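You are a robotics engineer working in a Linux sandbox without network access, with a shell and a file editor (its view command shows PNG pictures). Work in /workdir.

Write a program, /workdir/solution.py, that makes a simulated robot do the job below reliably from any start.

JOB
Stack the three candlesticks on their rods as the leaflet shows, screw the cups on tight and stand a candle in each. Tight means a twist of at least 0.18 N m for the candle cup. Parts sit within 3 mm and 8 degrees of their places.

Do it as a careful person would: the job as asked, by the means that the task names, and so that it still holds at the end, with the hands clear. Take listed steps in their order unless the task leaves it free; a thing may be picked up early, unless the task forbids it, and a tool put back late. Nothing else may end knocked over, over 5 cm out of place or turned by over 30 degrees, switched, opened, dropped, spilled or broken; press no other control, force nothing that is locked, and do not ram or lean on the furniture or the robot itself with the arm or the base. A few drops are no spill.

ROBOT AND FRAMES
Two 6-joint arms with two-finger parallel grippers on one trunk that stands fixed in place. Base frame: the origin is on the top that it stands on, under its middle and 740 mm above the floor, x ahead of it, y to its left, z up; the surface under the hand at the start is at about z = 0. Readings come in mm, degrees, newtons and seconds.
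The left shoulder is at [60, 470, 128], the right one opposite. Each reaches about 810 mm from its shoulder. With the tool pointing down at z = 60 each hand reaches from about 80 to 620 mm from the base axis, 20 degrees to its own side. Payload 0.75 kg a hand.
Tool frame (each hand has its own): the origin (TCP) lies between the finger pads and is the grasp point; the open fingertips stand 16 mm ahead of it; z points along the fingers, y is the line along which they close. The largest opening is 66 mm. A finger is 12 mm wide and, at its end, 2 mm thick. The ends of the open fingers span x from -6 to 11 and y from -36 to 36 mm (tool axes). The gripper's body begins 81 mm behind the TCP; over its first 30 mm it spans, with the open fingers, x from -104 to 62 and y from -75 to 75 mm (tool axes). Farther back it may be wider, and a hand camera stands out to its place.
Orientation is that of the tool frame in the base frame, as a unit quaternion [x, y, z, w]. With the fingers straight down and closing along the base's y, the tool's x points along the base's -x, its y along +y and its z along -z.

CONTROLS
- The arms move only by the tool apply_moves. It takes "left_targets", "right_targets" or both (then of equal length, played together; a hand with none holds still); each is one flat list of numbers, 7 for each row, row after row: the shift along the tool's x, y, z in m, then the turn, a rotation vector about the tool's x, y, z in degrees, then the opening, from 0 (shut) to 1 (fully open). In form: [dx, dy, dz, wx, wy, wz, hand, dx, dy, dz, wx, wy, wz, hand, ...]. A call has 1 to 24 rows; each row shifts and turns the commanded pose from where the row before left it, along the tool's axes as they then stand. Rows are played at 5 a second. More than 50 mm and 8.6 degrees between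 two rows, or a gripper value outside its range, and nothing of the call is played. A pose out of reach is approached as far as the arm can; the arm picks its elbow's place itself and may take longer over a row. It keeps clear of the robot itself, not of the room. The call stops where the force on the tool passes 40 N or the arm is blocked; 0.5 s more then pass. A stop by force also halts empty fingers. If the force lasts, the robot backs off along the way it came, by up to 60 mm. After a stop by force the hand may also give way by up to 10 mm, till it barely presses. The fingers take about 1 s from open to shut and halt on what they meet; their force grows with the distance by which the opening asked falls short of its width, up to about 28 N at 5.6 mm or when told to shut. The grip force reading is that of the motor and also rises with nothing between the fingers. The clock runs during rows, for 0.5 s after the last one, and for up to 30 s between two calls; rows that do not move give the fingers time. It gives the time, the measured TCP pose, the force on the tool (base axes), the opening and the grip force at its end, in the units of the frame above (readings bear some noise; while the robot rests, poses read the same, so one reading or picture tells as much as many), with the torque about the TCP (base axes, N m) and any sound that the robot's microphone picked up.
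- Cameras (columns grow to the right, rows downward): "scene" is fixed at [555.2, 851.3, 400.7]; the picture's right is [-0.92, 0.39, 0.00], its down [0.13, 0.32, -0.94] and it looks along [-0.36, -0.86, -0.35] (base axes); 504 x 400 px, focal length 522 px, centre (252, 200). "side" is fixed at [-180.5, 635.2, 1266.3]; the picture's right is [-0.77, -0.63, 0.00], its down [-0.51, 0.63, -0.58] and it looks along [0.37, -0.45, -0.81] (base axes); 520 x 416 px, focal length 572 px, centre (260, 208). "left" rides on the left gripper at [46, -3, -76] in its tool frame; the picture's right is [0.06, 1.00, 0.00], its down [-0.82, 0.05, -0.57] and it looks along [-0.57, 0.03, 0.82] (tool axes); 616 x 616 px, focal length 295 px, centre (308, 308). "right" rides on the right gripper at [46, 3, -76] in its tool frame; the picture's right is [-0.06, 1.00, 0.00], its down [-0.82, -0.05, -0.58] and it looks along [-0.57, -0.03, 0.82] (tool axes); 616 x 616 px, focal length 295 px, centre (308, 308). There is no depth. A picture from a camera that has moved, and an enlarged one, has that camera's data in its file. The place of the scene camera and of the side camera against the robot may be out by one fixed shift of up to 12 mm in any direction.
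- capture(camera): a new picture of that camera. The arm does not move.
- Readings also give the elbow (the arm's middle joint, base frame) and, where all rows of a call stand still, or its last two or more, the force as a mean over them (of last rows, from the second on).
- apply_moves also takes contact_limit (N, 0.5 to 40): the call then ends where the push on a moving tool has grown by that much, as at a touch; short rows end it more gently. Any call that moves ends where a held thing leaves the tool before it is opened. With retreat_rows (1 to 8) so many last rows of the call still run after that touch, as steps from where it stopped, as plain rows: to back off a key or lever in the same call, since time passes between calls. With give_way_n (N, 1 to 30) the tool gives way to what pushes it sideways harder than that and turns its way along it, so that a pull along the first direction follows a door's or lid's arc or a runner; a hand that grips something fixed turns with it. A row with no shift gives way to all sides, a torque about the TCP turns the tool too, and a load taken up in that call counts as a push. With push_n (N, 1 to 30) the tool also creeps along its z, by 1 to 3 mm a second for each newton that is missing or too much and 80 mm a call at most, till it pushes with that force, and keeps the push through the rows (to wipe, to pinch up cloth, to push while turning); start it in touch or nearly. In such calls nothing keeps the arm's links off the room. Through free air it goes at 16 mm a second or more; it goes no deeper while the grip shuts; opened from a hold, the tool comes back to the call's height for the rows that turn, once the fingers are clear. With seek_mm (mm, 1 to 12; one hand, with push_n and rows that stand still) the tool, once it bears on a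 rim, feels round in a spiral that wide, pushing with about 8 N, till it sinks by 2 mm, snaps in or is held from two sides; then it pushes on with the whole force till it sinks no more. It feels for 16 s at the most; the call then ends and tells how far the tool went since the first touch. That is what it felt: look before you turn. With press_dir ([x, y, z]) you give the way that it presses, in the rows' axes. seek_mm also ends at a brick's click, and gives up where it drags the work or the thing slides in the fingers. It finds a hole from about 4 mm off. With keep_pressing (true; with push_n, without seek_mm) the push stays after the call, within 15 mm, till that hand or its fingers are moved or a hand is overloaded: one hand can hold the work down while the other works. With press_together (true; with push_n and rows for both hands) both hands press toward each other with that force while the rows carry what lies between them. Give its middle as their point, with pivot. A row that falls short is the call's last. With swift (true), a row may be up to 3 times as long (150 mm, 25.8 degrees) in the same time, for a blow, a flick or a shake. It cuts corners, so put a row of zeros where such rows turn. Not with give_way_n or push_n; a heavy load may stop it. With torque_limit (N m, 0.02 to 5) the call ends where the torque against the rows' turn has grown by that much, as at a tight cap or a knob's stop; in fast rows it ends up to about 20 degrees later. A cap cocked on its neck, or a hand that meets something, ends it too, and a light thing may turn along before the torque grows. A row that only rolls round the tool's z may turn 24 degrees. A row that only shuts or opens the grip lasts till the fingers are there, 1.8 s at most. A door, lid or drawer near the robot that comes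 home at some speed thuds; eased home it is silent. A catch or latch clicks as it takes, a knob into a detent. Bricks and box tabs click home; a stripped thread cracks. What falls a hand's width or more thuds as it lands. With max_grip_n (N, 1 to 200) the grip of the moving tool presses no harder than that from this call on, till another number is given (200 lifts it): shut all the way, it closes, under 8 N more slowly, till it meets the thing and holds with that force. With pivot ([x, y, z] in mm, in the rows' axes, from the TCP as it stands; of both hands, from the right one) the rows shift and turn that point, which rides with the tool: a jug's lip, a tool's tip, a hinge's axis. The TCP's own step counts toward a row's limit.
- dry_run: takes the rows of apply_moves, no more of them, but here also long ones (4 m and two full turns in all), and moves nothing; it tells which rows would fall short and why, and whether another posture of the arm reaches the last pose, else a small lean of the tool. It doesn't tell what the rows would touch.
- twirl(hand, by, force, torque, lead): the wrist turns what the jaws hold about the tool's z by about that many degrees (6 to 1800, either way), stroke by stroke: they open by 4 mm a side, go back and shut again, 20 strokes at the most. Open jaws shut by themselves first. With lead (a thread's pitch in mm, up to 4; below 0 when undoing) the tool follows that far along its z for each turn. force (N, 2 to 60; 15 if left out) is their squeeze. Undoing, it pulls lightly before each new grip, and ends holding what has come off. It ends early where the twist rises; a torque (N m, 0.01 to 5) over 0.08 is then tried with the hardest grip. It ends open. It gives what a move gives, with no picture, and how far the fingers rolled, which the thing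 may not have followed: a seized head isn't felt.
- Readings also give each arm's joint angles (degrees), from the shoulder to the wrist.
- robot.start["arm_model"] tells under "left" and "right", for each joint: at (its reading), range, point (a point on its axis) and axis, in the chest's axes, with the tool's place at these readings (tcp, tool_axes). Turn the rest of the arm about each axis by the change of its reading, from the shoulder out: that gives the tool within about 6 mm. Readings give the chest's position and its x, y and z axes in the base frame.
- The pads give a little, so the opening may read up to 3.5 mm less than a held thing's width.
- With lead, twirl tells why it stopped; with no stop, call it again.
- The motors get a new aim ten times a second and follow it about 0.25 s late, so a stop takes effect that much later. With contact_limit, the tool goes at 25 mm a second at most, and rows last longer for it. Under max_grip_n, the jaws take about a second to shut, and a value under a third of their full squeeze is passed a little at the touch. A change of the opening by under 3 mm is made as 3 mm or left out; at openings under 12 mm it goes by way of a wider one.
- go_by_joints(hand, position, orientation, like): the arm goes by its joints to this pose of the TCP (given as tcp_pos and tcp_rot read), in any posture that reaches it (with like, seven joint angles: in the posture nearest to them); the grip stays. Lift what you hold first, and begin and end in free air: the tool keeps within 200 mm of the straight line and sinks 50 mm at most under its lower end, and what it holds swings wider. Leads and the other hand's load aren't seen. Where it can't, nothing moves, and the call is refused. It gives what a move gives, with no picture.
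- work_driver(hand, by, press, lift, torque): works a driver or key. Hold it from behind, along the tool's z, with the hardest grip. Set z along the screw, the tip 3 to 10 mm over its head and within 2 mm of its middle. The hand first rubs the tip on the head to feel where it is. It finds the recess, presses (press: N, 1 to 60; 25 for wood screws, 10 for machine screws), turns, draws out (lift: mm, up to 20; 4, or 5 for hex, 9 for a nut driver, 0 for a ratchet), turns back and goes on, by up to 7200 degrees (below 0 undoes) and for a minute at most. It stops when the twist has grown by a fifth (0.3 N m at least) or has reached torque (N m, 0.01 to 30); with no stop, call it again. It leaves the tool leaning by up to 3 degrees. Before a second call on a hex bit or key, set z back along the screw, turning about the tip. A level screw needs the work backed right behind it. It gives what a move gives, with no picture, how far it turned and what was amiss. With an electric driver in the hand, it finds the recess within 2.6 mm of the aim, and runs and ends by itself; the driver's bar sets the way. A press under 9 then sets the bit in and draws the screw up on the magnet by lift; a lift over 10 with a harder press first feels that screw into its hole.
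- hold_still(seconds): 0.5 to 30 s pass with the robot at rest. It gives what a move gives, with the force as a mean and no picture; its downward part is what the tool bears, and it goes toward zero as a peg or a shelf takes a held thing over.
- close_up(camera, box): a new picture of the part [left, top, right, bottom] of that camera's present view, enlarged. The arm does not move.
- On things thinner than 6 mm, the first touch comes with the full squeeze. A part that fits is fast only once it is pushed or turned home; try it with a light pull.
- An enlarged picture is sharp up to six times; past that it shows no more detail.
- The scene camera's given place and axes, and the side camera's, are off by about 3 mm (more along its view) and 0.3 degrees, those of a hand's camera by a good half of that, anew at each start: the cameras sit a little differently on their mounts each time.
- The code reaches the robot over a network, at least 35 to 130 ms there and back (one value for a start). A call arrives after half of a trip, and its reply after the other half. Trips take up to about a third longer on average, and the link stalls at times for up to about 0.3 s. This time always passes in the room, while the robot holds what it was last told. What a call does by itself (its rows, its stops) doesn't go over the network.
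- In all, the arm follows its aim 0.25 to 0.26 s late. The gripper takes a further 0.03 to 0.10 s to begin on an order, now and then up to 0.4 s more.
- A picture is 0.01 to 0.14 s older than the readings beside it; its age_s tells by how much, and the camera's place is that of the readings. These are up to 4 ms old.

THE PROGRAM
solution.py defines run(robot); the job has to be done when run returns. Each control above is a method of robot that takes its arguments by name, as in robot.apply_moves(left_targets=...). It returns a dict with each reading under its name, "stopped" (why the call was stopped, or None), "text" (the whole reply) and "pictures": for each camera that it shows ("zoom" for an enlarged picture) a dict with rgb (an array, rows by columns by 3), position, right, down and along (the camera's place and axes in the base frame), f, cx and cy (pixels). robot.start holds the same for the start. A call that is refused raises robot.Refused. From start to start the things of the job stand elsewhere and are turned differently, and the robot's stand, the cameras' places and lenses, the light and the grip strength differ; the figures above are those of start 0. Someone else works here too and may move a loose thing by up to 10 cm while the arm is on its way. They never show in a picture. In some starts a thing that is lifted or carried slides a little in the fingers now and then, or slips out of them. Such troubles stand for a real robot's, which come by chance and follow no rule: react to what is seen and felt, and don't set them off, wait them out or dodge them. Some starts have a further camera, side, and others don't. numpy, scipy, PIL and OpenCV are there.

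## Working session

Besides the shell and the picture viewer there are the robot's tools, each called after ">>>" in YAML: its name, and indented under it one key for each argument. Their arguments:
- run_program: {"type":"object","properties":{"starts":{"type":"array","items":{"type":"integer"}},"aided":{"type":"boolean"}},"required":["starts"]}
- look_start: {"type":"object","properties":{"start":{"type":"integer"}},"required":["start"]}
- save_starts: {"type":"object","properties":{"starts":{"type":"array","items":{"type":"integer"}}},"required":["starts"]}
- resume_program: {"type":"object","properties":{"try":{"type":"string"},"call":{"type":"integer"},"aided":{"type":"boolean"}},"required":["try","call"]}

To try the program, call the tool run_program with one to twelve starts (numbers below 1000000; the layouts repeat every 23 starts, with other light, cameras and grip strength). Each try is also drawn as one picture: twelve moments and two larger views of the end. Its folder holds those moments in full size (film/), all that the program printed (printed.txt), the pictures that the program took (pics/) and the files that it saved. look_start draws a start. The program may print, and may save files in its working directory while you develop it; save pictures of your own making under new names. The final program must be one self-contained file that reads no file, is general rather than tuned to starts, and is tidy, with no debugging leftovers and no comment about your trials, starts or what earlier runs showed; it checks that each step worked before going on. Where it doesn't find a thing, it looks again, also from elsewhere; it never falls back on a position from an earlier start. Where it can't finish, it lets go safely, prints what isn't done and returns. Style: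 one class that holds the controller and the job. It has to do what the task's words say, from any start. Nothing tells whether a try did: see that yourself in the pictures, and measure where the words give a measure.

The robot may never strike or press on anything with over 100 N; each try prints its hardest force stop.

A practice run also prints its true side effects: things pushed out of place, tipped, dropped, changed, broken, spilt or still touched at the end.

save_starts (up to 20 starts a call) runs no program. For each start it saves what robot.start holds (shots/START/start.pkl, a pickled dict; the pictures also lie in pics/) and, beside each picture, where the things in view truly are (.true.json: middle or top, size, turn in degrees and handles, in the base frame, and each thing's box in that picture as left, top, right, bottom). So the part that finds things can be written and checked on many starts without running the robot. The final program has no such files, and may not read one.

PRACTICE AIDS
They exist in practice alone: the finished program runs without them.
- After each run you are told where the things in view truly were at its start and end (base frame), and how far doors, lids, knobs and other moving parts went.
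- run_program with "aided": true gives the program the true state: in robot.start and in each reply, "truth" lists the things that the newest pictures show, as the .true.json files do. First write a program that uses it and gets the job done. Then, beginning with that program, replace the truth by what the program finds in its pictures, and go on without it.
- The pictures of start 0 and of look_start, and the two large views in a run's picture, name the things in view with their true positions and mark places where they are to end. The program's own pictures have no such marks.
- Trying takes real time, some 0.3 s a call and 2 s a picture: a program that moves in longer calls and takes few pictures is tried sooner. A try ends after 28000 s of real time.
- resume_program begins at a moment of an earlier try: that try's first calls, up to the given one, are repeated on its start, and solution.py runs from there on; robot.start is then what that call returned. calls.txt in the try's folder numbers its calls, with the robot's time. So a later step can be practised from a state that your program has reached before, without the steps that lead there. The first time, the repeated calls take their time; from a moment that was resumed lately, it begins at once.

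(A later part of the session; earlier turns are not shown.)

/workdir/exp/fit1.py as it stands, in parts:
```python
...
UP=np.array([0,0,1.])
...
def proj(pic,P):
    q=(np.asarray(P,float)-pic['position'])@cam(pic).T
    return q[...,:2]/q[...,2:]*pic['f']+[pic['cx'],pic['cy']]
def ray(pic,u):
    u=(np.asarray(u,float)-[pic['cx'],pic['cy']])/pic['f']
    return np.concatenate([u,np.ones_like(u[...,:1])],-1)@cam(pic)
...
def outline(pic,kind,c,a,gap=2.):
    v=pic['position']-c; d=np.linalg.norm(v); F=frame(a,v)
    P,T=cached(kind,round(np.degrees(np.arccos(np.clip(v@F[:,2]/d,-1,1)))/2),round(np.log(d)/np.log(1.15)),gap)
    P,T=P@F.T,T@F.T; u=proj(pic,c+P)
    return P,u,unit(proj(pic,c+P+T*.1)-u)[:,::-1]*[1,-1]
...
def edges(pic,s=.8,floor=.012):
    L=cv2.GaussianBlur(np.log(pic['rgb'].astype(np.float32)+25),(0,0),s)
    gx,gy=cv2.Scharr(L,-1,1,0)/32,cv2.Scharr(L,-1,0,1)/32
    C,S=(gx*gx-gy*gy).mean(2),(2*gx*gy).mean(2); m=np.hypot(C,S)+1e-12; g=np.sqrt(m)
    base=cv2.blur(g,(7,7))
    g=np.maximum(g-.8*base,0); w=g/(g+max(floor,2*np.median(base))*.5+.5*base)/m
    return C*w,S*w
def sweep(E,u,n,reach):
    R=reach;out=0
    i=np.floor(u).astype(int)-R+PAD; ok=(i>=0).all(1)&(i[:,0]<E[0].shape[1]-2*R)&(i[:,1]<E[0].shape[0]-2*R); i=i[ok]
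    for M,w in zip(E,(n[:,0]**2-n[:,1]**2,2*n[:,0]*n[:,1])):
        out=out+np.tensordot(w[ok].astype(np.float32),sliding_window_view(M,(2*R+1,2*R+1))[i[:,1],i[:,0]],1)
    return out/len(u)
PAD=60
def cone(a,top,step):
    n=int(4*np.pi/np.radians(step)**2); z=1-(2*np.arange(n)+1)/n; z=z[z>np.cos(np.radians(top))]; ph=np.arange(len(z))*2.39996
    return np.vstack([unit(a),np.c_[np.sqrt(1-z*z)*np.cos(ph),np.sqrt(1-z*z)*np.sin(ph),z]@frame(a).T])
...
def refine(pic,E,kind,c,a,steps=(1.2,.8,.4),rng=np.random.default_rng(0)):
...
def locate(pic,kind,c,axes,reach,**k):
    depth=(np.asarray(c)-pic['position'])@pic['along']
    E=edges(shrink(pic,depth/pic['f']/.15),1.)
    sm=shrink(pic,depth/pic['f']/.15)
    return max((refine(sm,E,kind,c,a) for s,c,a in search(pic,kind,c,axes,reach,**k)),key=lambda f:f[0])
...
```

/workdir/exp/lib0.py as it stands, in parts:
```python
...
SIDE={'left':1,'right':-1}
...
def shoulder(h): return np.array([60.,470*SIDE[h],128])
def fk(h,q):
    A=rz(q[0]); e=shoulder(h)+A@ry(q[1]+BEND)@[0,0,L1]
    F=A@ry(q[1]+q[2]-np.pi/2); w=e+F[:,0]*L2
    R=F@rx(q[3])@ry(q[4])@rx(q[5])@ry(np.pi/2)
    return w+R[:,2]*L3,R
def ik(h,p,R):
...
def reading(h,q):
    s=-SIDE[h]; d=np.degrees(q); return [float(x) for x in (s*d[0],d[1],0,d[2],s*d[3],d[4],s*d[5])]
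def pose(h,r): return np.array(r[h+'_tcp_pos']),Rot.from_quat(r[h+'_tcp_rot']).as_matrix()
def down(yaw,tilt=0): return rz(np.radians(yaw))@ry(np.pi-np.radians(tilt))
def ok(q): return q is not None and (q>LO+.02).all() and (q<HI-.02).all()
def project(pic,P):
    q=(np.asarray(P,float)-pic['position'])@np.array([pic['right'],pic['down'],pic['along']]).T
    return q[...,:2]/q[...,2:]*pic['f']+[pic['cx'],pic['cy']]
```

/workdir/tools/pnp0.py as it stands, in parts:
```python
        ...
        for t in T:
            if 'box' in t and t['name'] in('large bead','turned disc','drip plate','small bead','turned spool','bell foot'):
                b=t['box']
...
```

View /workdir/tmp/m.png

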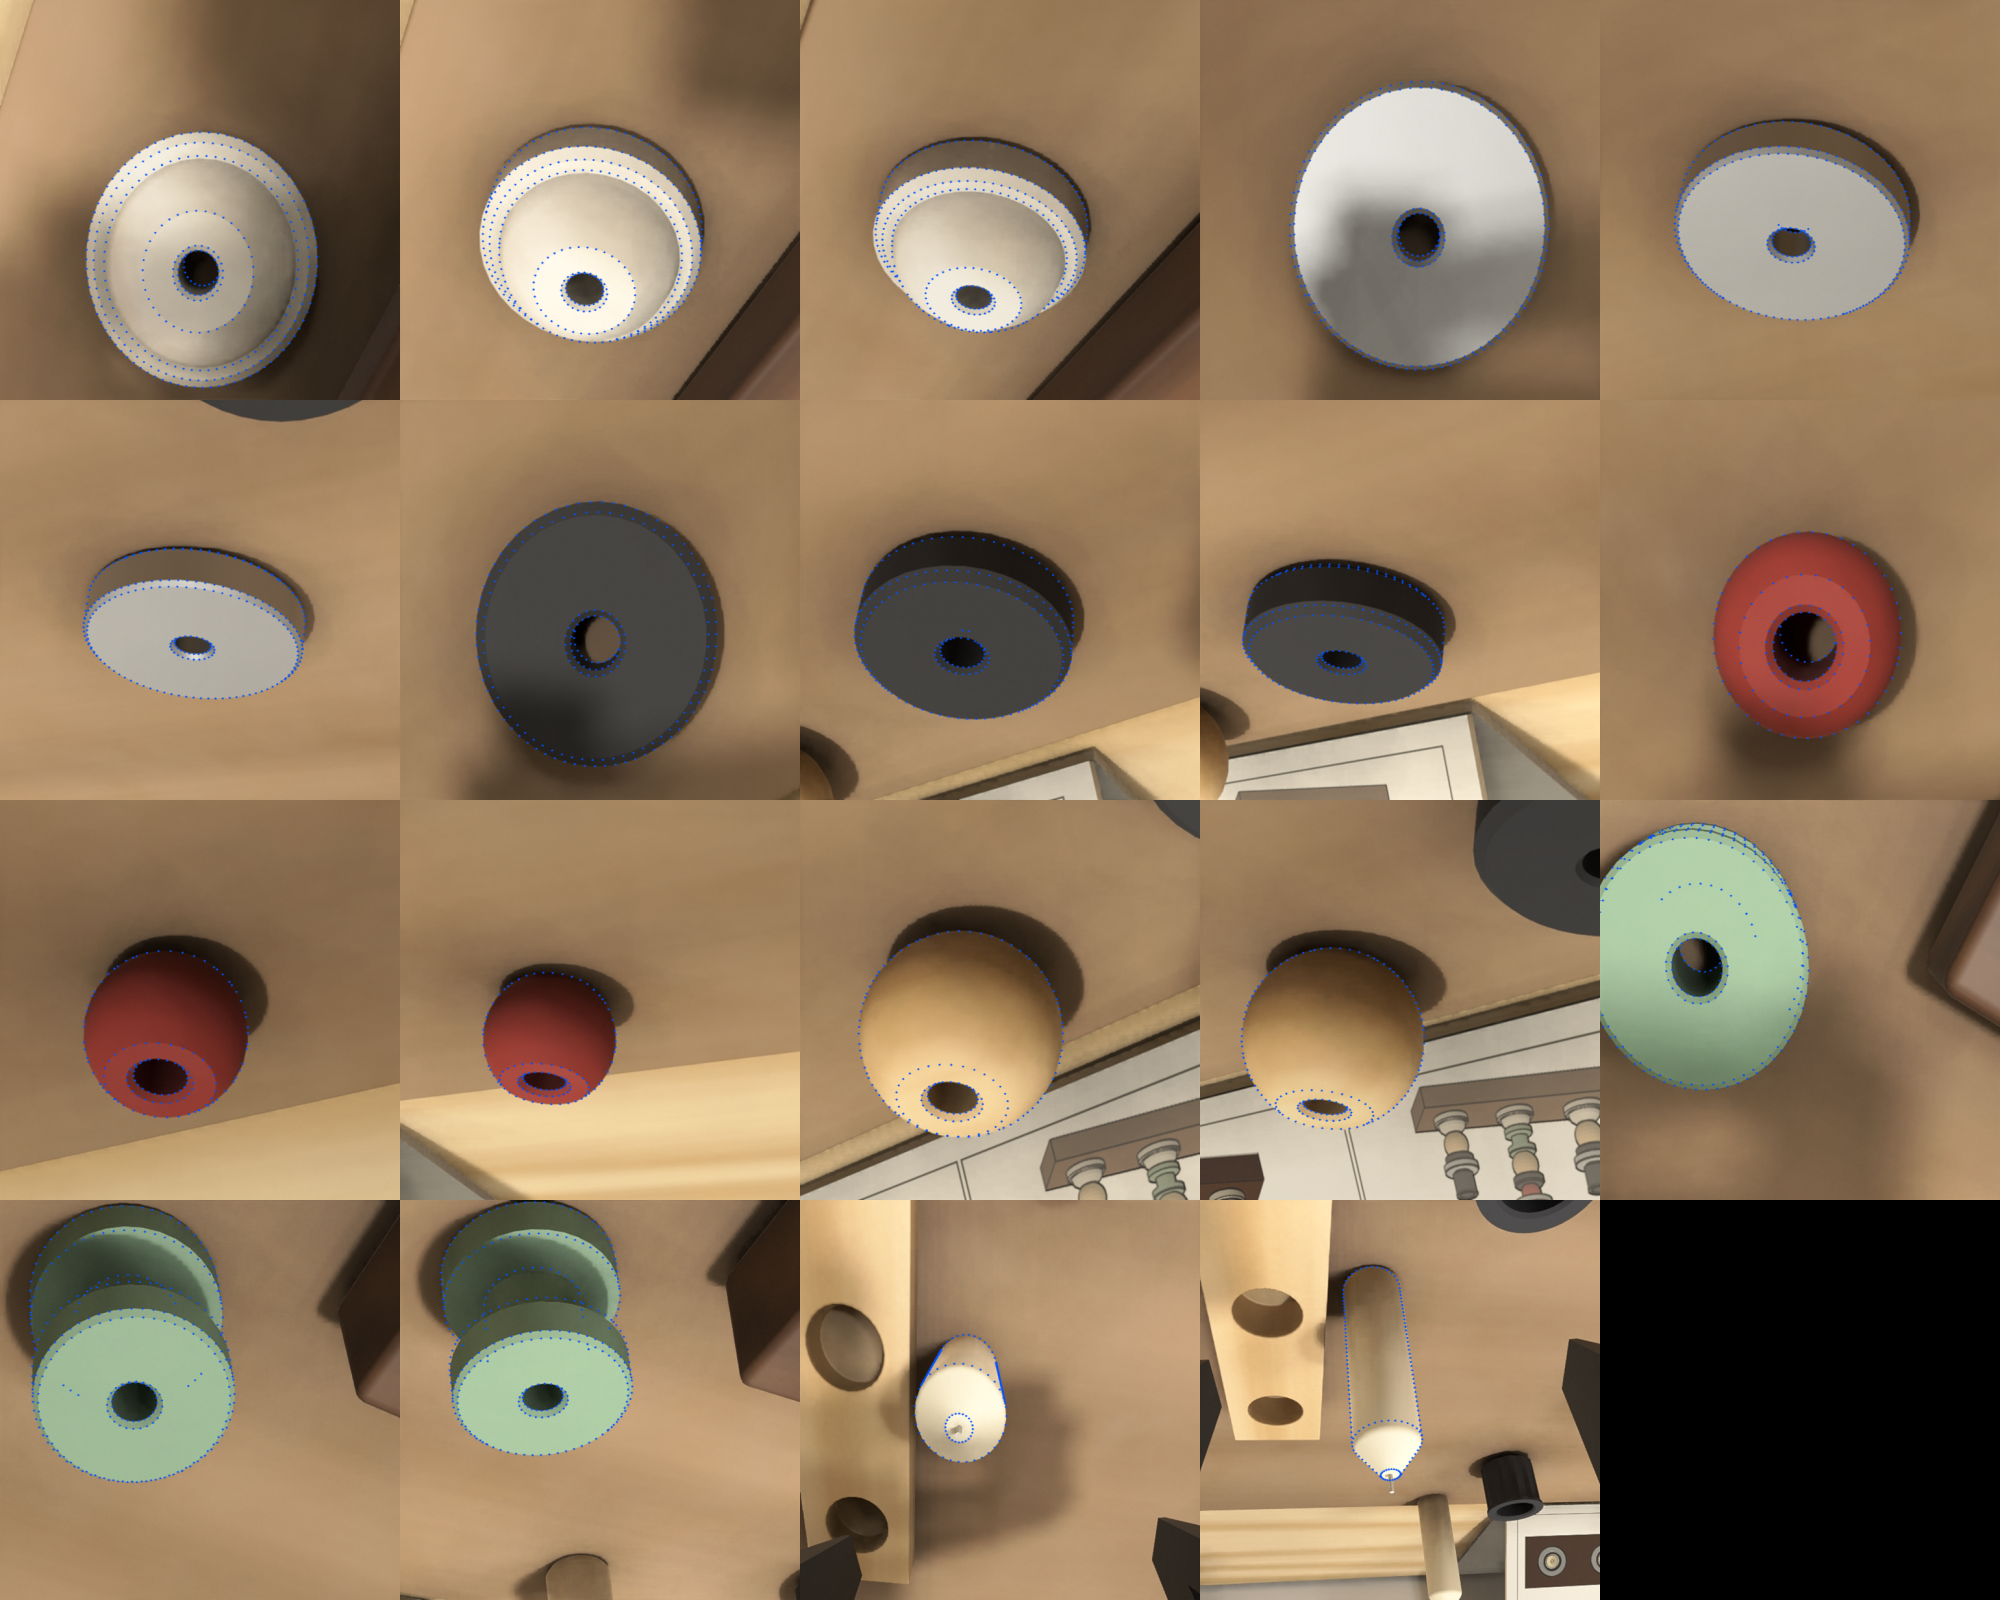

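```bash
cd /workdir; cat > tmp/t2.py <<'E'
import sys,pickle,time,glob; sys.path.insert(0,'exp')
from fit1 import *
from lib0 import *
from multiprocessing import Pool
KIND={'bell foot':'foot','large bead':'bead','turned disc':'disc','drip plate':'plate','small bead':'small','turned spool':'spool'}
def job(f):
    cv2.setNumThreads(1)
    T,log=pickle.load(open(f,'rb')); out=[]
    for k,(h,cmd,r,pic) in enumerate(log):
        pic['rgb']=cv2.imdecode(pic['rgb'],1); E=edges(pic); Ec=[np.pad(cv2.GaussianBlur(M,(0,0),1),PAD) for M in E]
        for t in T:
            if t['name'] not in KIND or t['tilt']>3: continue
            kind=KIND[t['name']]; c=np.array(t['centre']); depth=(c-pic['position'])@pic['along']
            if depth<50 or depth>520: continue
            u=proj(pic,c)
            if not(20<u[0]<596 and 20<u[1]<400) or (u[1]>230 and not 220<u[0]<390): continue
            best=(0,)
            for sc in (.92,1,1.08):
                ck=pic['position']+(c-pic['position'])*sc
                for a in cone(UP,7,6):
                    P,uu,n=outline(pic,kind,ck,a,3.);S=sweep(Ec,uu,n,48);j=np.unravel_index(S.argmax(),S.shape)
                    if S[j]>best[0]: best=(S[j],pic['position']+ray(pic,u+[j[1]-48,j[0]-48])*depth*sc,a)
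            s,c2,a=refine(pic,E,kind,best[1],best[2],steps=(1.5,1))
            out.append((k,kind,c,s,proj(pic,c2),c2,a))
        del pic['rgb']
    return f,log,out
if __name__=='__main__':
    res=Pool(2).map(job,sorted(glob.glob('runs/00[78]*/log.pkl')))
    pickle.dump(res,open('tmp/obs.pkl','wb'))
    print([len(r[2]) for r in res]); print(np.histogram([o[3] for r in res for o in r[2]],bins=np.arange(0,.8,.05)))
E
export OMP_NUM_THREADS=1; time python3 tmp/t2.py
cat > tmp/t3.py <<'E'
import sys,pickle; sys.path.insert(0,'exp')
from lib0 import *
from scipy.optimize import least_squares
res=pickle.load(open('tmp/obs.pkl','rb'))
def campose(pic): return pic['position'],np.array([pic['right'],pic['down'],pic['along']]).T
def build(log,out,h):
    V={}
    for k,(hh,cmd,r,pic) in enumerate(log):
        if hh!=h: continue
        p,R=pose(h,r); q=ik(h,p,R); c,C=campose(pic)
        V[k]=(q,R.T@(c-p),R.T@C,q-ik(h,*cmd))
    return V,[o for o in out if o[0] in V and o[3]>.27]
def resid(x,h,V,O,mode):
    P={}
    for k,(q,t,M,e) in V.items():
        dq=np.radians(x[:6]).copy()
        if 'sag' in mode:
            p,R=fk(h,q); r=np.hypot(*(p-shoulder(h))[:2])/400; 
            dq[1]+=np.radians(x[12])*(r-1); dq[2]+=np.radians(x[13])*(np.sin(q[1]+q[2])-1)
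        if 'gain' in mode: dq+=np.radians(x[14:20])*(q-[0,0,1.5,0,1.5,0])
        if 'play' in mode: dq+=np.radians(x[20:26])*np.sign(e)
        p,R=fk(h,q+dq); dR=Rot.from_rotvec(np.radians(x[6:9])).as_matrix()
        P[k]=(p+R@(t+x[9:12]),R@dR@M)
    out=[]
    for k,kind,c,s,u,c2,a in O:
        v=(c-P[k][0])@P[k][1]; out+=list(v[:2]/v[2]*295.4+308-u)
    return np.array(out)
if __name__=='__main__':
  for f,log,out in res:
    for h in SIDE:
        V,O=build(log,out,h); line=f[-14:-8]+' '+h[0]+' n=%d'%len(O)
        for mode in ('q','cam','cam sag','cam gain','cam play'):
            sig=np.r_[[3]*6,[3 if 'cam' in mode else .2]*3,[3 if 'cam' in mode else 1]*3,[2]*2,[2]*6,[1]*6]
            o=least_squares(lambda x:np.r_[resid(x,h,V,O,mode),x/sig*.5],np.zeros(26),loss='cauchy',f_scale=1.5)
            line+=' | %.2f'%np.median(abs(o.fun[:-26]))
            if mode=='cam': xs=o.x[:12]
        print(line,xs.round(1))
E
time python3 tmp/t3.py
```

```text
[70, 49, 71, 79, 73, 60, 75, 65, 83, 70, 72, 71]
(array([  0,   0,   1,   3,  15,  18,  78, 205, 225, 128, 117,  36,  12,   0,   0]), array([0.  , 0.05, 0.1 , 0.15, 0.2 , 0.25, 0.3 , 0.35, 0.4 , 0.45, 0.5 , 0.55, 0.6 , 0.65, 0.7 , 0.75]))
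tart23 l n=41 | 0.68 | 0.64 | 0.65 | 0.48 | 0.67 [ 1.6  1.5 -1.5 -2.4  2.8  0.5  0.   0.4 -0.8 -2.2 -0.6 -4. ]
tart23 r n=27 | 0.89 | 0.90 | 0.83 | 0.69 | 0.71 [-0.1 -2.   1.8  3.1 -3.3  2.2  0.1 -0.1  0.2  2.1  1.1  6. ]
tart24 l n=25 | 0.29 | 0.29 | 0.21 | 0.18 | 0.21 [ 0.1 -0.8  0.9 -0.5 -0.7 -0.8  0.2 -0.3 -0.3  0.4 -0.6  2.2]
tart24 r n=23 | 0.35 | 0.33 | 0.32 | 0.20 | 0.27 [ 1.1 -0.1  0.8 -2.8 -1.   0.1  0.2 -0.2 -1.4 -0.8  0.6 -1.7]
tart25 l n=39 | 0.49 | 0.54 | 0.44 | 0.39 | 0.48 [-1.1  1.   0.3  3.9 -0.1  0.1 -0.3  0.1 -1.2 -0.9 -1.5 -3.8]
tart25 r n=30 | 0.49 | 0.47 | 0.44 | 0.38 | 0.45 [-0.   1.3 -0.1 -1.7  0.9 -1.6  0.2  0.2 -0.6 -0.7  0.9 -4.4]
tart26 l n=45 | 0.35 | 0.33 | 0.30 | 0.25 | 0.29 [ 0.1 -0.6  0.5 -0.7 -1.1  4.3 -0.1 -0.1  0.3 -0.4  1.6  4.9]
tart26 r n=31 | 0.49 | 0.48 | 0.40 | 0.43 | 0.35 [ 0.8 -0.2  1.  -1.7 -1.6 -0.4  0.1  0.1  0.4  0.4  0.  -2.3]
tart27 l n=37 | 0.55 | 0.58 | 0.58 | 0.61 | 0.64 [-1.2 -1.5  1.   1.4 -2.9 -1.7 -0.1  0.1 -1.1  0.6 -2.   3.3]
tart27 r n=33 | 0.33 | 0.30 | 0.30 | 0.32 | 0.29 [-0.2  0.4 -0.7  0.5  0.7 -2.8 -0.4  0.3 -1.  -3.7 -2.5  3.3]
tart28 l n=36 | 0.31 | 0.33 | 0.25 | 0.26 | 0.30 [-0.  -0.7  0.7 -0.1 -0.4 -2.9  0.1 -0.  -0.9  0.1 -1.4  1.2]
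tart28 r n=24 | 0.32 | 0.23 | 0.26 | 0.22 | 0.29 [-0.2  0.1  0.   1.  -0.4 -0.3  0.2 -0.  -0.8  2.3 -0.2  0.7]
tart29 l n=50 | 0.39 | 0.35 | 0.35 | 0.38 | 0.46 [ 0.4  0.4 -0.2 -0.5  0.8  2.1 -0.2 -0.  -0.2 -2.9 -1.8  0.9]
tart29 r n=24 | 0.59 | 0.50 | 0.41 | 0.37 | 0.39 [-0.  -0.9  1.1  1.1 -2.1  1.7 -0.4 -0.1  1.6 -1.3 -1.2  5. ]
tart31 l n=41 | 0.44 | 0.41 | 0.39 | 0.32 | 0.41 [ 0.6  0.9 -1.5 -1.1  1.9 -1.   0.1  0.2  0.   0.1 -0.1  4.9]
tart31 r n=23 | 0.38 | 0.35 | 0.30 | 0.29 | 0.24 [-0.7  0.3 -0.7  2.2  0.8 -1.4 -0.3 -0.   0.2 -0.4 -1.2  3.1]
tart36 l n=44 | 0.33 | 0.35 | 0.37 | 0.27 | 0.31 [ 0.2 -0.2  0.5 -0.6 -0.8  1.3  0.   0.1 -0.2 -0.   1.  -0.8]
tart36 r n=39 | 0.39 | 0.36 | 0.31 | 0.28 | 0.29 [-0.6 -0.2 -0.2  2.1 -0.1 -0.9 -0.1 -0.4  0.3  1.5 -0.4  2. ]
tart37 l n=41 | 0.42 | 0.42 | 0.41 | 0.40 | 0.40 [-0.4 -0.9  0.7  0.  -1.2 -1.7  0.2 -0.1 -1.   1.8  1.2  2.3]
tart37 r n=24 | 0.32 | 0.34 | 0.29 | 0.26 | 0.24 [ 0.1  0.   0.1  0.1 -0.5  3.1  0.   0.2  1.3  1.   1.7 -1. ]
tart38 l n=40 | 0.47 | 0.46 | 0.46 | 0.44 | 0.51 [-0.4 -1.3  1.5 -0.2 -2.  -1.   0.2 -0.2 -0.7  2.2 -0.1  0.3]
tart38 r n=30 | 0.47 | 0.52 | 0.49 | 0.49 | 0.36 [ 0.1 -0.3  0.7 -0.2 -0.8  0.2 -0.3 -0.1  1.1  0.8 -1.3  1.2]
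tart43 l n=36 | 0.36 | 0.36 | 0.33 | 0.31 | 0.28 [-1.3  0.6 -0.3  3.5 -0.3 -0.6  0.  -0.3  1.9  2.5 -0.7 -2.8]
tart43 r n=29 | 0.41 | 0.42 | 0.37 | 0.30 | 0.36 [-0.8  0.1 -0.4  1.5  1.5 -0.8 -0.6  0.6  1.1 -4.2 -1.8  0.1]
real	0m13.754s
user	0m25.769s
sys	0m0.300s

real	0m31.703s
user	0m31.633s
sys	0m0.044s
```

```bash
cd /workdir
python3 - <<'E'
import sys,pickle; sys.path.insert(0,'exp')
from lib0 import *
st=pickle.load(open('shots/0/start.pkl','rb'));p=st['pictures']['right'];tp=np.array(st['right_tcp_pos'])
dR=Rot.from_rotvec(np.radians([4.5,0,-1.7])).as_matrix(); c=tp+[-7.4,10.4,1.3]+dR@(p['position']-tp); C=dR@np.array([p['right'],p['down'],p['along']]).T
for u in ((140,142),(246,297),(385,287)):
    v=C@[(u[0]-308)/295.4,(u[1]-308)/295.4,1]; print(c+v*(25-c[2])/v[2])
E
cat exp/lib0.py > solution.py; cat >> solution.py <<'E'
import cv2
def run(robot):
    log=[];S={}
    def go(h,p,R):
        q=ik(h,p,R)
        if not ok(q): print('no ik',h,p); return None
        try: r=robot.go_by_joints(hand=h,position=[float(x) for x in p],orientation=[float(x) for x in Rot.from_matrix(R).as_quat()],like=reading(h,q))
        except robot.Refused as e: print('refused',e); return None
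        S['c']=(np.array(p,float),R); S['r']=robot.hold_still(seconds=0.5); return True
    def mv(h,d):
        p,R=S['c']; d=np.array(d,float); n=int(np.linalg.norm(d)/12)+1
        S['r']=robot.apply_moves(**{h+'_targets':[*map(float,R.T@d/n/1000),0,0,0,1]*n+[0,0,0,0,0,0,1]*2}); S['c']=(p+d,R)
    def shot(h,items):
        w=robot.capture(camera=h)['pictures'][h]
        for tag,P,size in items:
            P=np.array(P,float);u=project(w,P); d=(P-w['position'])@w['along']; b=max(52,size/2/d*295*1.2+30)
            u=np.clip(u,b,616-b)
            z=robot.close_up(camera=h,box=[int(x) for x in (u[0]-b,u[1]-b,u[0]+b,u[1]+b)])['pictures']['zoom']
            z['rgb']=cv2.imencode('.png',z['rgb'])[1]
            log.append((tag,h,P,S['c'],{k:v for k,v in S['r'].items() if k not in('truth','text')},z))
    go('left',[260,470,290],down(0))
    h='right'
    go(h,[300,-300,240],down(30))
    go(h,[360,-250,130],down(90))
    go(h,[400,-250,120],down(0))
    for d in ((0,0,0),(10,0,0),(10,0,0),(-10,0,0),(-10,0,0),(0,-10,0),(0,-10,0),(0,10,0),(0,10,0),(0,0,15),(0,0,15),(0,0,-15),(0,0,-15),(30,0,0),(-30,0,0),(0,-30,0),(0,30,0)):
        mv(h,d); shot(h,[('spool',(377,-256,26),44)])
    for p,yaw,tilt in (((450,-290,130),10,0),((390,-290,130),10,20),((420,-330,130),50,10),((380,-300,130),0,35)):
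        go(h,p,down(yaw,tilt)); shot(h,[('cup',(442,-290,25),44),('candle',(508,-341,52),80)])
    go(h,[350,-250,240],down(0))
    for p,yaw,tilt in (((345,-165,190),0,0),((300,-165,175),0,0),((260,-165,170),0,20),((240,-165,150),0,40)):
        go(h,p,down(yaw,tilt)); shot(h,[('rod',(315,-165,125),14),('rodall',(315,-165,90),90)])
    go(h,[300,-200,250],down(0))
    for p,yaw,tilt in (((345,-65,235),0,0),((300,-65,230),0,0),((300,-100,235),60,0)):
        if go(h,p,down(yaw,tilt)): shot(h,[('rod',(315,-65,180),14),('rodall',(315,-65,120),140)])
    pickle.dump(log,open('log.pkl','wb'))
E
```

```text
[ 238.54 -378.57   25.  ]
[ 452.66 -305.51   25.  ]
[463.13 -91.68  25.  ]
```

```bash
cd /workdir; sed -i 's/(442,-290,25)/(453,-305,25)/; s/((450,-290,130),10,0),((390,-290,130),10,20),((420,-330,130),50,10),((380,-300,130),0,35)/((460,-300,140),10,0),((400,-300,135),10,20),((430,-340,140),50,10),((390,-305,130),0,35)/' solution.py
```

```text
(no output)
```

>>> run_program:
  starts: [23,46]

```text
start 23: the program ran to its end; ended at 68 s after 117 calls; force stops 0; side effects: none; picture: runs/009_start23/film.png
truly, at the start (base frame, mm): candlestick plank middle [315.0, -65.0, 97.0], turned -90.0 degrees; bell foot middle [413.0, -530.0, 18.0], turned -44.0 degrees; large bead middle [238.0, -302.0, 25.0], turned 130.0 degrees; turned disc middle [165.0, -74.0, 13.0], turned 90.0 degrees; drip plate middle [304.0, -509.0, 14.0], turned 77.0 degrees; dinner candle middle [309.0, -407.0, 52.0], turned 34.0 degrees; bell foot middle [395.0, 390.0, 20.0], turned -93.0 degrees; turned spool middle [377.0, -256.0, 26.0], turned -154.0 degrees; large bead middle [476.0, -10.0, 25.0], turned 37.0 degrees; turned disc middle [473.0, 149.0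, 15.0], turned -55.0 degrees; small bead middle [483.0, 232.0, 20.0], turned 134.0 degrees; drip plate middle [326.0, 306.0, 14.0], turned 39.0 degrees; dinner candle middle [508.0, -341.0, 52.0], turned -71.0 degrees; bell foot middle [226.0, 31.0, 21.0], turned -3.0 degrees; large bead middle [493.0, 74.0, 25.0], turned -100.0 degrees; turned disc middle [243.0, 363.0, 15.0], turned 11.0 degrees
truly, at the end (base frame, mm): candlestick plank middle [315.0, -65.0, 97.0], turned -90.0 degrees; bell foot middle [413.0, -530.0, 18.0], turned -44.0 degrees; large bead middle [238.0, -302.0, 25.0], turned 130.0 degrees; turned disc middle [165.0, -74.0, 13.0], turned 90.0 degrees; drip plate middle [304.0, -509.0, 14.0], turned 77.0 degrees; dinner candle middle [309.0, -407.0, 52.0], turned 34.0 degrees; bell foot middle [395.0, 390.0, 20.0], turned -93.0 degrees; turned spool middle [377.0, -256.0, 26.0], turned -154.0 degrees; large bead middle [476.0, -10.0, 25.0], turned 37.0 degrees; turned disc middle [473.0, 149.0, 15.0], turned -55.0 degrees; small bead middle [483.0, 232.0, 20.0], turned 134.0 degrees; drip plate middle [326.0, 306.0, 14.0], turned 39.0 degrees; dinner candle middle [508.0, -341.0, 52.0], turned -71.0 degrees; bell foot middle [226.0, 31.0, 21.0], turned -3.0 degrees; large bead middle [493.0, 74.0, 25.0], turned -100.0 degrees; turned disc middle [243.0, 363.0, 15.0], turned 11.0 degrees
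refused it found no way there; nothing moved

start 46: the program ran to its end; ended at 68 s after 117 calls; force stops 0; side effects: none; picture: runs/009_start46/film.png
truly, at the start (base frame, mm): candlestick plank middle [315.0, -65.0, 97.0], turned -90.0 degrees; bell foot middle [413.0, -530.0, 18.0], turned -44.0 degrees; large bead middle [238.0, -302.0, 25.0], turned 130.0 degrees; turned disc middle [165.0, -74.0, 13.0], turned 90.0 degrees; drip plate middle [304.0, -509.0, 14.0], turned 77.0 degrees; dinner candle middle [309.0, -407.0, 52.0], turned 34.0 degrees; bell foot middle [395.0, 390.0, 20.0], turned -93.0 degrees; turned spool middle [377.0, -256.0, 26.0], turned -154.0 degrees; large bead middle [476.0, -10.0, 25.0], turned 37.0 degrees; turned disc middle [473.0, 149.0, 15.0], turned -55.0 degrees; small bead middle [483.0, 232.0, 20.0], turned 134.0 degrees; drip plate middle [326.0, 306.0, 14.0], turned 39.0 degrees; dinner candle middle [508.0, -341.0, 52.0], turned -71.0 degrees; bell foot middle [226.0, 31.0, 21.0], turned -3.0 degrees; large bead middle [493.0, 74.0, 25.0], turned -100.0 degrees; turned disc middle [243.0, 363.0, 15.0], turned 11.0 degrees
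truly, at the end (base frame, mm): candlestick plank middle [315.0, -65.0, 97.0], turned -90.0 degrees; bell foot middle [413.0, -530.0, 18.0], turned -44.0 degrees; large bead middle [238.0, -302.0, 25.0], turned 130.0 degrees; turned disc middle [165.0, -74.0, 13.0], turned 90.0 degrees; drip plate middle [304.0, -509.0, 14.0], turned 77.0 degrees; dinner candle middle [309.0, -407.0, 52.0], turned 34.0 degrees; bell foot middle [395.0, 390.0, 20.0], turned -93.0 degrees; turned spool middle [377.0, -256.0, 26.0], turned -154.0 degrees; large bead middle [476.0, -10.0, 25.0], turned 37.0 degrees; turned disc middle [473.0, 149.0, 15.0], turned -55.0 degrees; small bead middle [483.0, 232.0, 20.0], turned 134.0 degrees; drip plate middle [326.0, 306.0, 14.0], turned 39.0 degrees; dinner candle middle [508.0, -341.0, 52.0], turned -71.0 degrees; bell foot middle [226.0, 31.0, 21.0], turned -3.0 degrees; large bead middle [493.0, 74.0, 25.0], turned -100.0 degrees; turned disc middle [243.0, 363.0, 15.0], turned 11.0 degrees
refused it found no way there; nothing moved
```

```bash
cd /workdir; cat > tmp/t4.py <<'E'
import sys,pickle,time,glob; sys.path.insert(0,'exp')
from fit1 import *
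from lib0 import *
for f in sorted(glob.glob('runs/009*/log.pkl')):
    log=pickle.load(open(f,'rb')); ims=[]
    for tag,h,P,cmd,r,z in log:
        z['rgb']=cv2.imdecode(z['rgb'],1)
        if tag=='spool':
            s,c,a=locate(z,tag,P,cone(UP,9,4),25); q=ik(h,*pose(h,r))
            print(cmd[0],np.array(r[h+'_tcp_pos'])-cmd[0],np.degrees(q-ik(h,*cmd)),'|',(c-P).round(2),np.degrees(a[:2]).round(1),round(s,2))
        else: ims.append(cv2.resize(z['rgb'],(320,320),interpolation=cv2.INTER_AREA))
ims+=[0*ims[0]]*(24-len(ims))
cv2.imwrite('tmp/m.png',np.vstack([np.hstack(ims[i:i+6]) for i in range(0,24,6)])[:,:,::-1])
E
python3 tmp/t4.py
```

```text
[ 400. -250.  120.] [-2.7  0.  -3.9] [ 0.25  0.28  0.39 -0.08  0.06 -0.19] | [  3.31 -14.63   3.4 ] [1.4 4.3] 0.53
[ 410. -250.  120.] [-3.7 -0.3 -4.8] [ 0.28  0.14  0.77 -0.08 -0.17  0.3 ] | [  2.86 -15.     3.82] [1.4 4.6] 0.5
[ 420. -250.  120.] [-4.3 -0.4 -5.1] [ 0.3   0.04  0.97 -0.09 -0.28  0.33] | [  2.36 -15.48   4.28] [3.  4.7] 0.5
[ 410. -250.  120.] [ -1.1  -1.5 -11.5] [-0.07  1.65 -0.07 -0.06  0.49 -0.05] | [  3.05 -14.93   3.8 ] [1.3 4.3] 0.5
[ 400. -250.  120.] [ -0.6  -1.9 -15.2] [-0.11  2.23 -0.1  -0.14  0.41 -0.07] | [  3.09 -13.75   3.43] [1.6 4.3] 0.5
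[ 400. -260.  120.] [ -1.6   0.3 -14.9] [ 0.2   2.24 -0.14 -0.08  0.38  0.34] | [  2.39 -13.88   2.74] [1.5 4.3] 0.5
[ 400. -270.  120.] [ -1.8   0.4 -14.3] [ 0.25  2.18 -0.14 -0.13  0.43  0.41] | [  1.44 -13.69   1.98] [1.6 4.3] 0.52
[ 400. -260.  120.] [ -2.9  -2.6 -11.3] [-0.03  1.23  0.57 -0.14  0.17  0.01] | [  1.96 -14.11   2.71] [1.5 4.3] 0.51
[ 400. -250.  120.] [-2.2 -2.2 -4.8] [-0.01  0.23  0.64 -0.18 -0.08  0.05] | [  3.05 -14.46   3.49] [1.4 4.4] 0.52
[ 400. -250.  135.] [ -2.3  -2.3 -11.7] [-0.04  1.11  0.77 -0.12 -0.17 -0.  ] | [  2.86 -15.56   3.59] [1.5 4.4] 0.49
[ 400. -250.  150.] [ -1.9  -1.9 -16.6] [-0.08  1.74  0.85 -0.   -0.28 -0.08] | [  2.99 -16.34   3.52] [1.4 4.3] 0.5
[ 400. -250.  135.] [-0.4 -1.1 -7.5] [-0.07  1.1  -0.04 -0.05  0.35 -0.06] | [  2.6  -15.91   3.43] [1.5 4.4] 0.5
[ 400. -250.  120.] [-0.5 -1.1 -1.9] [-0.04  0.22  0.07 -0.11  0.19 -0.01] | [  2.88 -15.07   3.47] [1.4 4.4] 0.49
[ 430. -250.  120.] [-3.1 -0.9 -4.4] [ 0.18  0.06  0.79 -0.16 -0.22  0.34] | [  2.23 -15.21   4.71] [2.5 1.3] 0.48
[ 400. -250.  120.] [  0.2  -2.1 -14.8] [-0.29  2.22 -0.18  0.05  0.37 -0.31] | [  3.19 -14.     3.32] [1.4 4.2] 0.48
[ 400. -280.  120.] [ -1.3   0.2 -14.5] [ 0.14  2.13  0.01 -0.05  0.12  0.16] | [  0.31 -13.51   1.44] [1.7 4.2] 0.52
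[ 400. -250.  120.] [-1.8 -2.4 -4.1] [-0.1   0.03  0.78 -0.11 -0.34 -0.06] | [  2.95 -14.72   3.27] [1.4 4.4] 0.52
[ 400. -250.  120.] [-2.5 -1.1 -3.9] [ 0.02  0.22  0.47  0.09  0.07 -0.46] | [  2.32 -14.37   0.82] [1.5 4.2] 0.53
[ 410. -250.  120.] [-2.5 -1.7 -4.6] [-0.05  0.19  0.64  0.08 -0.07 -0.19] | [  2.09 -14.68   0.89] [1.4 4.3] 0.51
[ 420. -250.  120.] [-3.2 -1.2 -4.6] [ 0.06  0.13  0.74  0.07 -0.1  -0.08] | [  1.4  -15.21   1.84] [3.9 5. ] 0.47
[ 410. -250.  120.] [ 0.7 -1.8 -9.7] [-0.29  1.65 -0.44  0.07  0.64 -0.54] | [  1.99 -14.45   1.48] [1.5 4. ] 0.53
[ 400. -250.  120.] [  0.2  -2.3 -15. ] [-0.39  2.24 -0.16  0.21  0.37 -0.46] | [  2.36 -13.39   0.68] [1.5 4.1] 0.5
[ 400. -260.  120.] [ -2.   -0.3 -14.6] [0.06 2.03 0.1  0.12 0.23 0.02] | [  1.68 -13.15   0.19] [1.6 4.1] 0.51
[ 400. -270.  120.] [ -0.9   0.7 -14.3] [ 0.07  2.24 -0.22  0.17  0.28  0.02] | [  0.52 -13.35  -0.67] [1.7 4.1] 0.52
[ 400. -260.  120.] [ -2.5  -2.6 -12.2] [-0.19  1.33  0.61  0.12  0.01 -0.34] | [  1.35 -13.43  -0.17] [1.6 4.2] 0.52
[ 400. -250.  120.] [-2.3 -1.8 -6.2] [-0.06  0.42  0.66  0.05 -0.15 -0.19] | [  2.21 -14.07   0.69] [1.5 4.2] 0.52
[ 400. -250.  135.] [ -2.5  -1.8 -12. ] [-0.07  1.23  0.67  0.1  -0.05 -0.21] | [  2.08 -14.83   0.76] [1.5 4.1] 0.51
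[ 400. -250.  150.] [ -1.5  -1.2 -16.1] [-0.07  1.81  0.66  0.09 -0.21 -0.21] | [  1.98 -16.07   0.84] [1.5 4.4] 0.51
[ 400. -250.  135.] [-1.4 -0.9 -8.9] [-0.03  1.16  0.15  0.07  0.28 -0.17] | [  2.24 -15.27   0.95] [1.5 4.2] 0.51
[ 400. -250.  120.] [-1.9 -1.1 -3.4] [-0.03  0.28  0.29  0.09  0.2  -0.17] | [  2.46 -14.39   0.7 ] [1.4 4.3] 0.5
[ 430. -250.  120.] [-3.  -0.6 -6.2] [ 0.11  0.29  0.81  0.06 -0.33  0.09] | [  1.54 -14.67   2.16] [2.9 1.3] 0.47
[ 400. -250.  120.] [  0.   -0.5 -15.8] [-0.12  2.47 -0.33  0.12  0.38 -0.27] | [  2.56 -13.72   0.92] [1.5 4.2] 0.49
[ 400. -280.  120.] [ -1.9   0.5 -15. ] [ 0.17  2.22 -0.01  0.07  0.25  0.14] | [ -0.24 -13.03  -1.33] [1.8 4.2] 0.54
[ 400. -250.  120.] [-2.  -3.  -3.7] [-0.21  0.04  0.69  0.02 -0.06 -0.33] | [  2.33 -14.38   0.73] [1.4 4.2] 0.53
```

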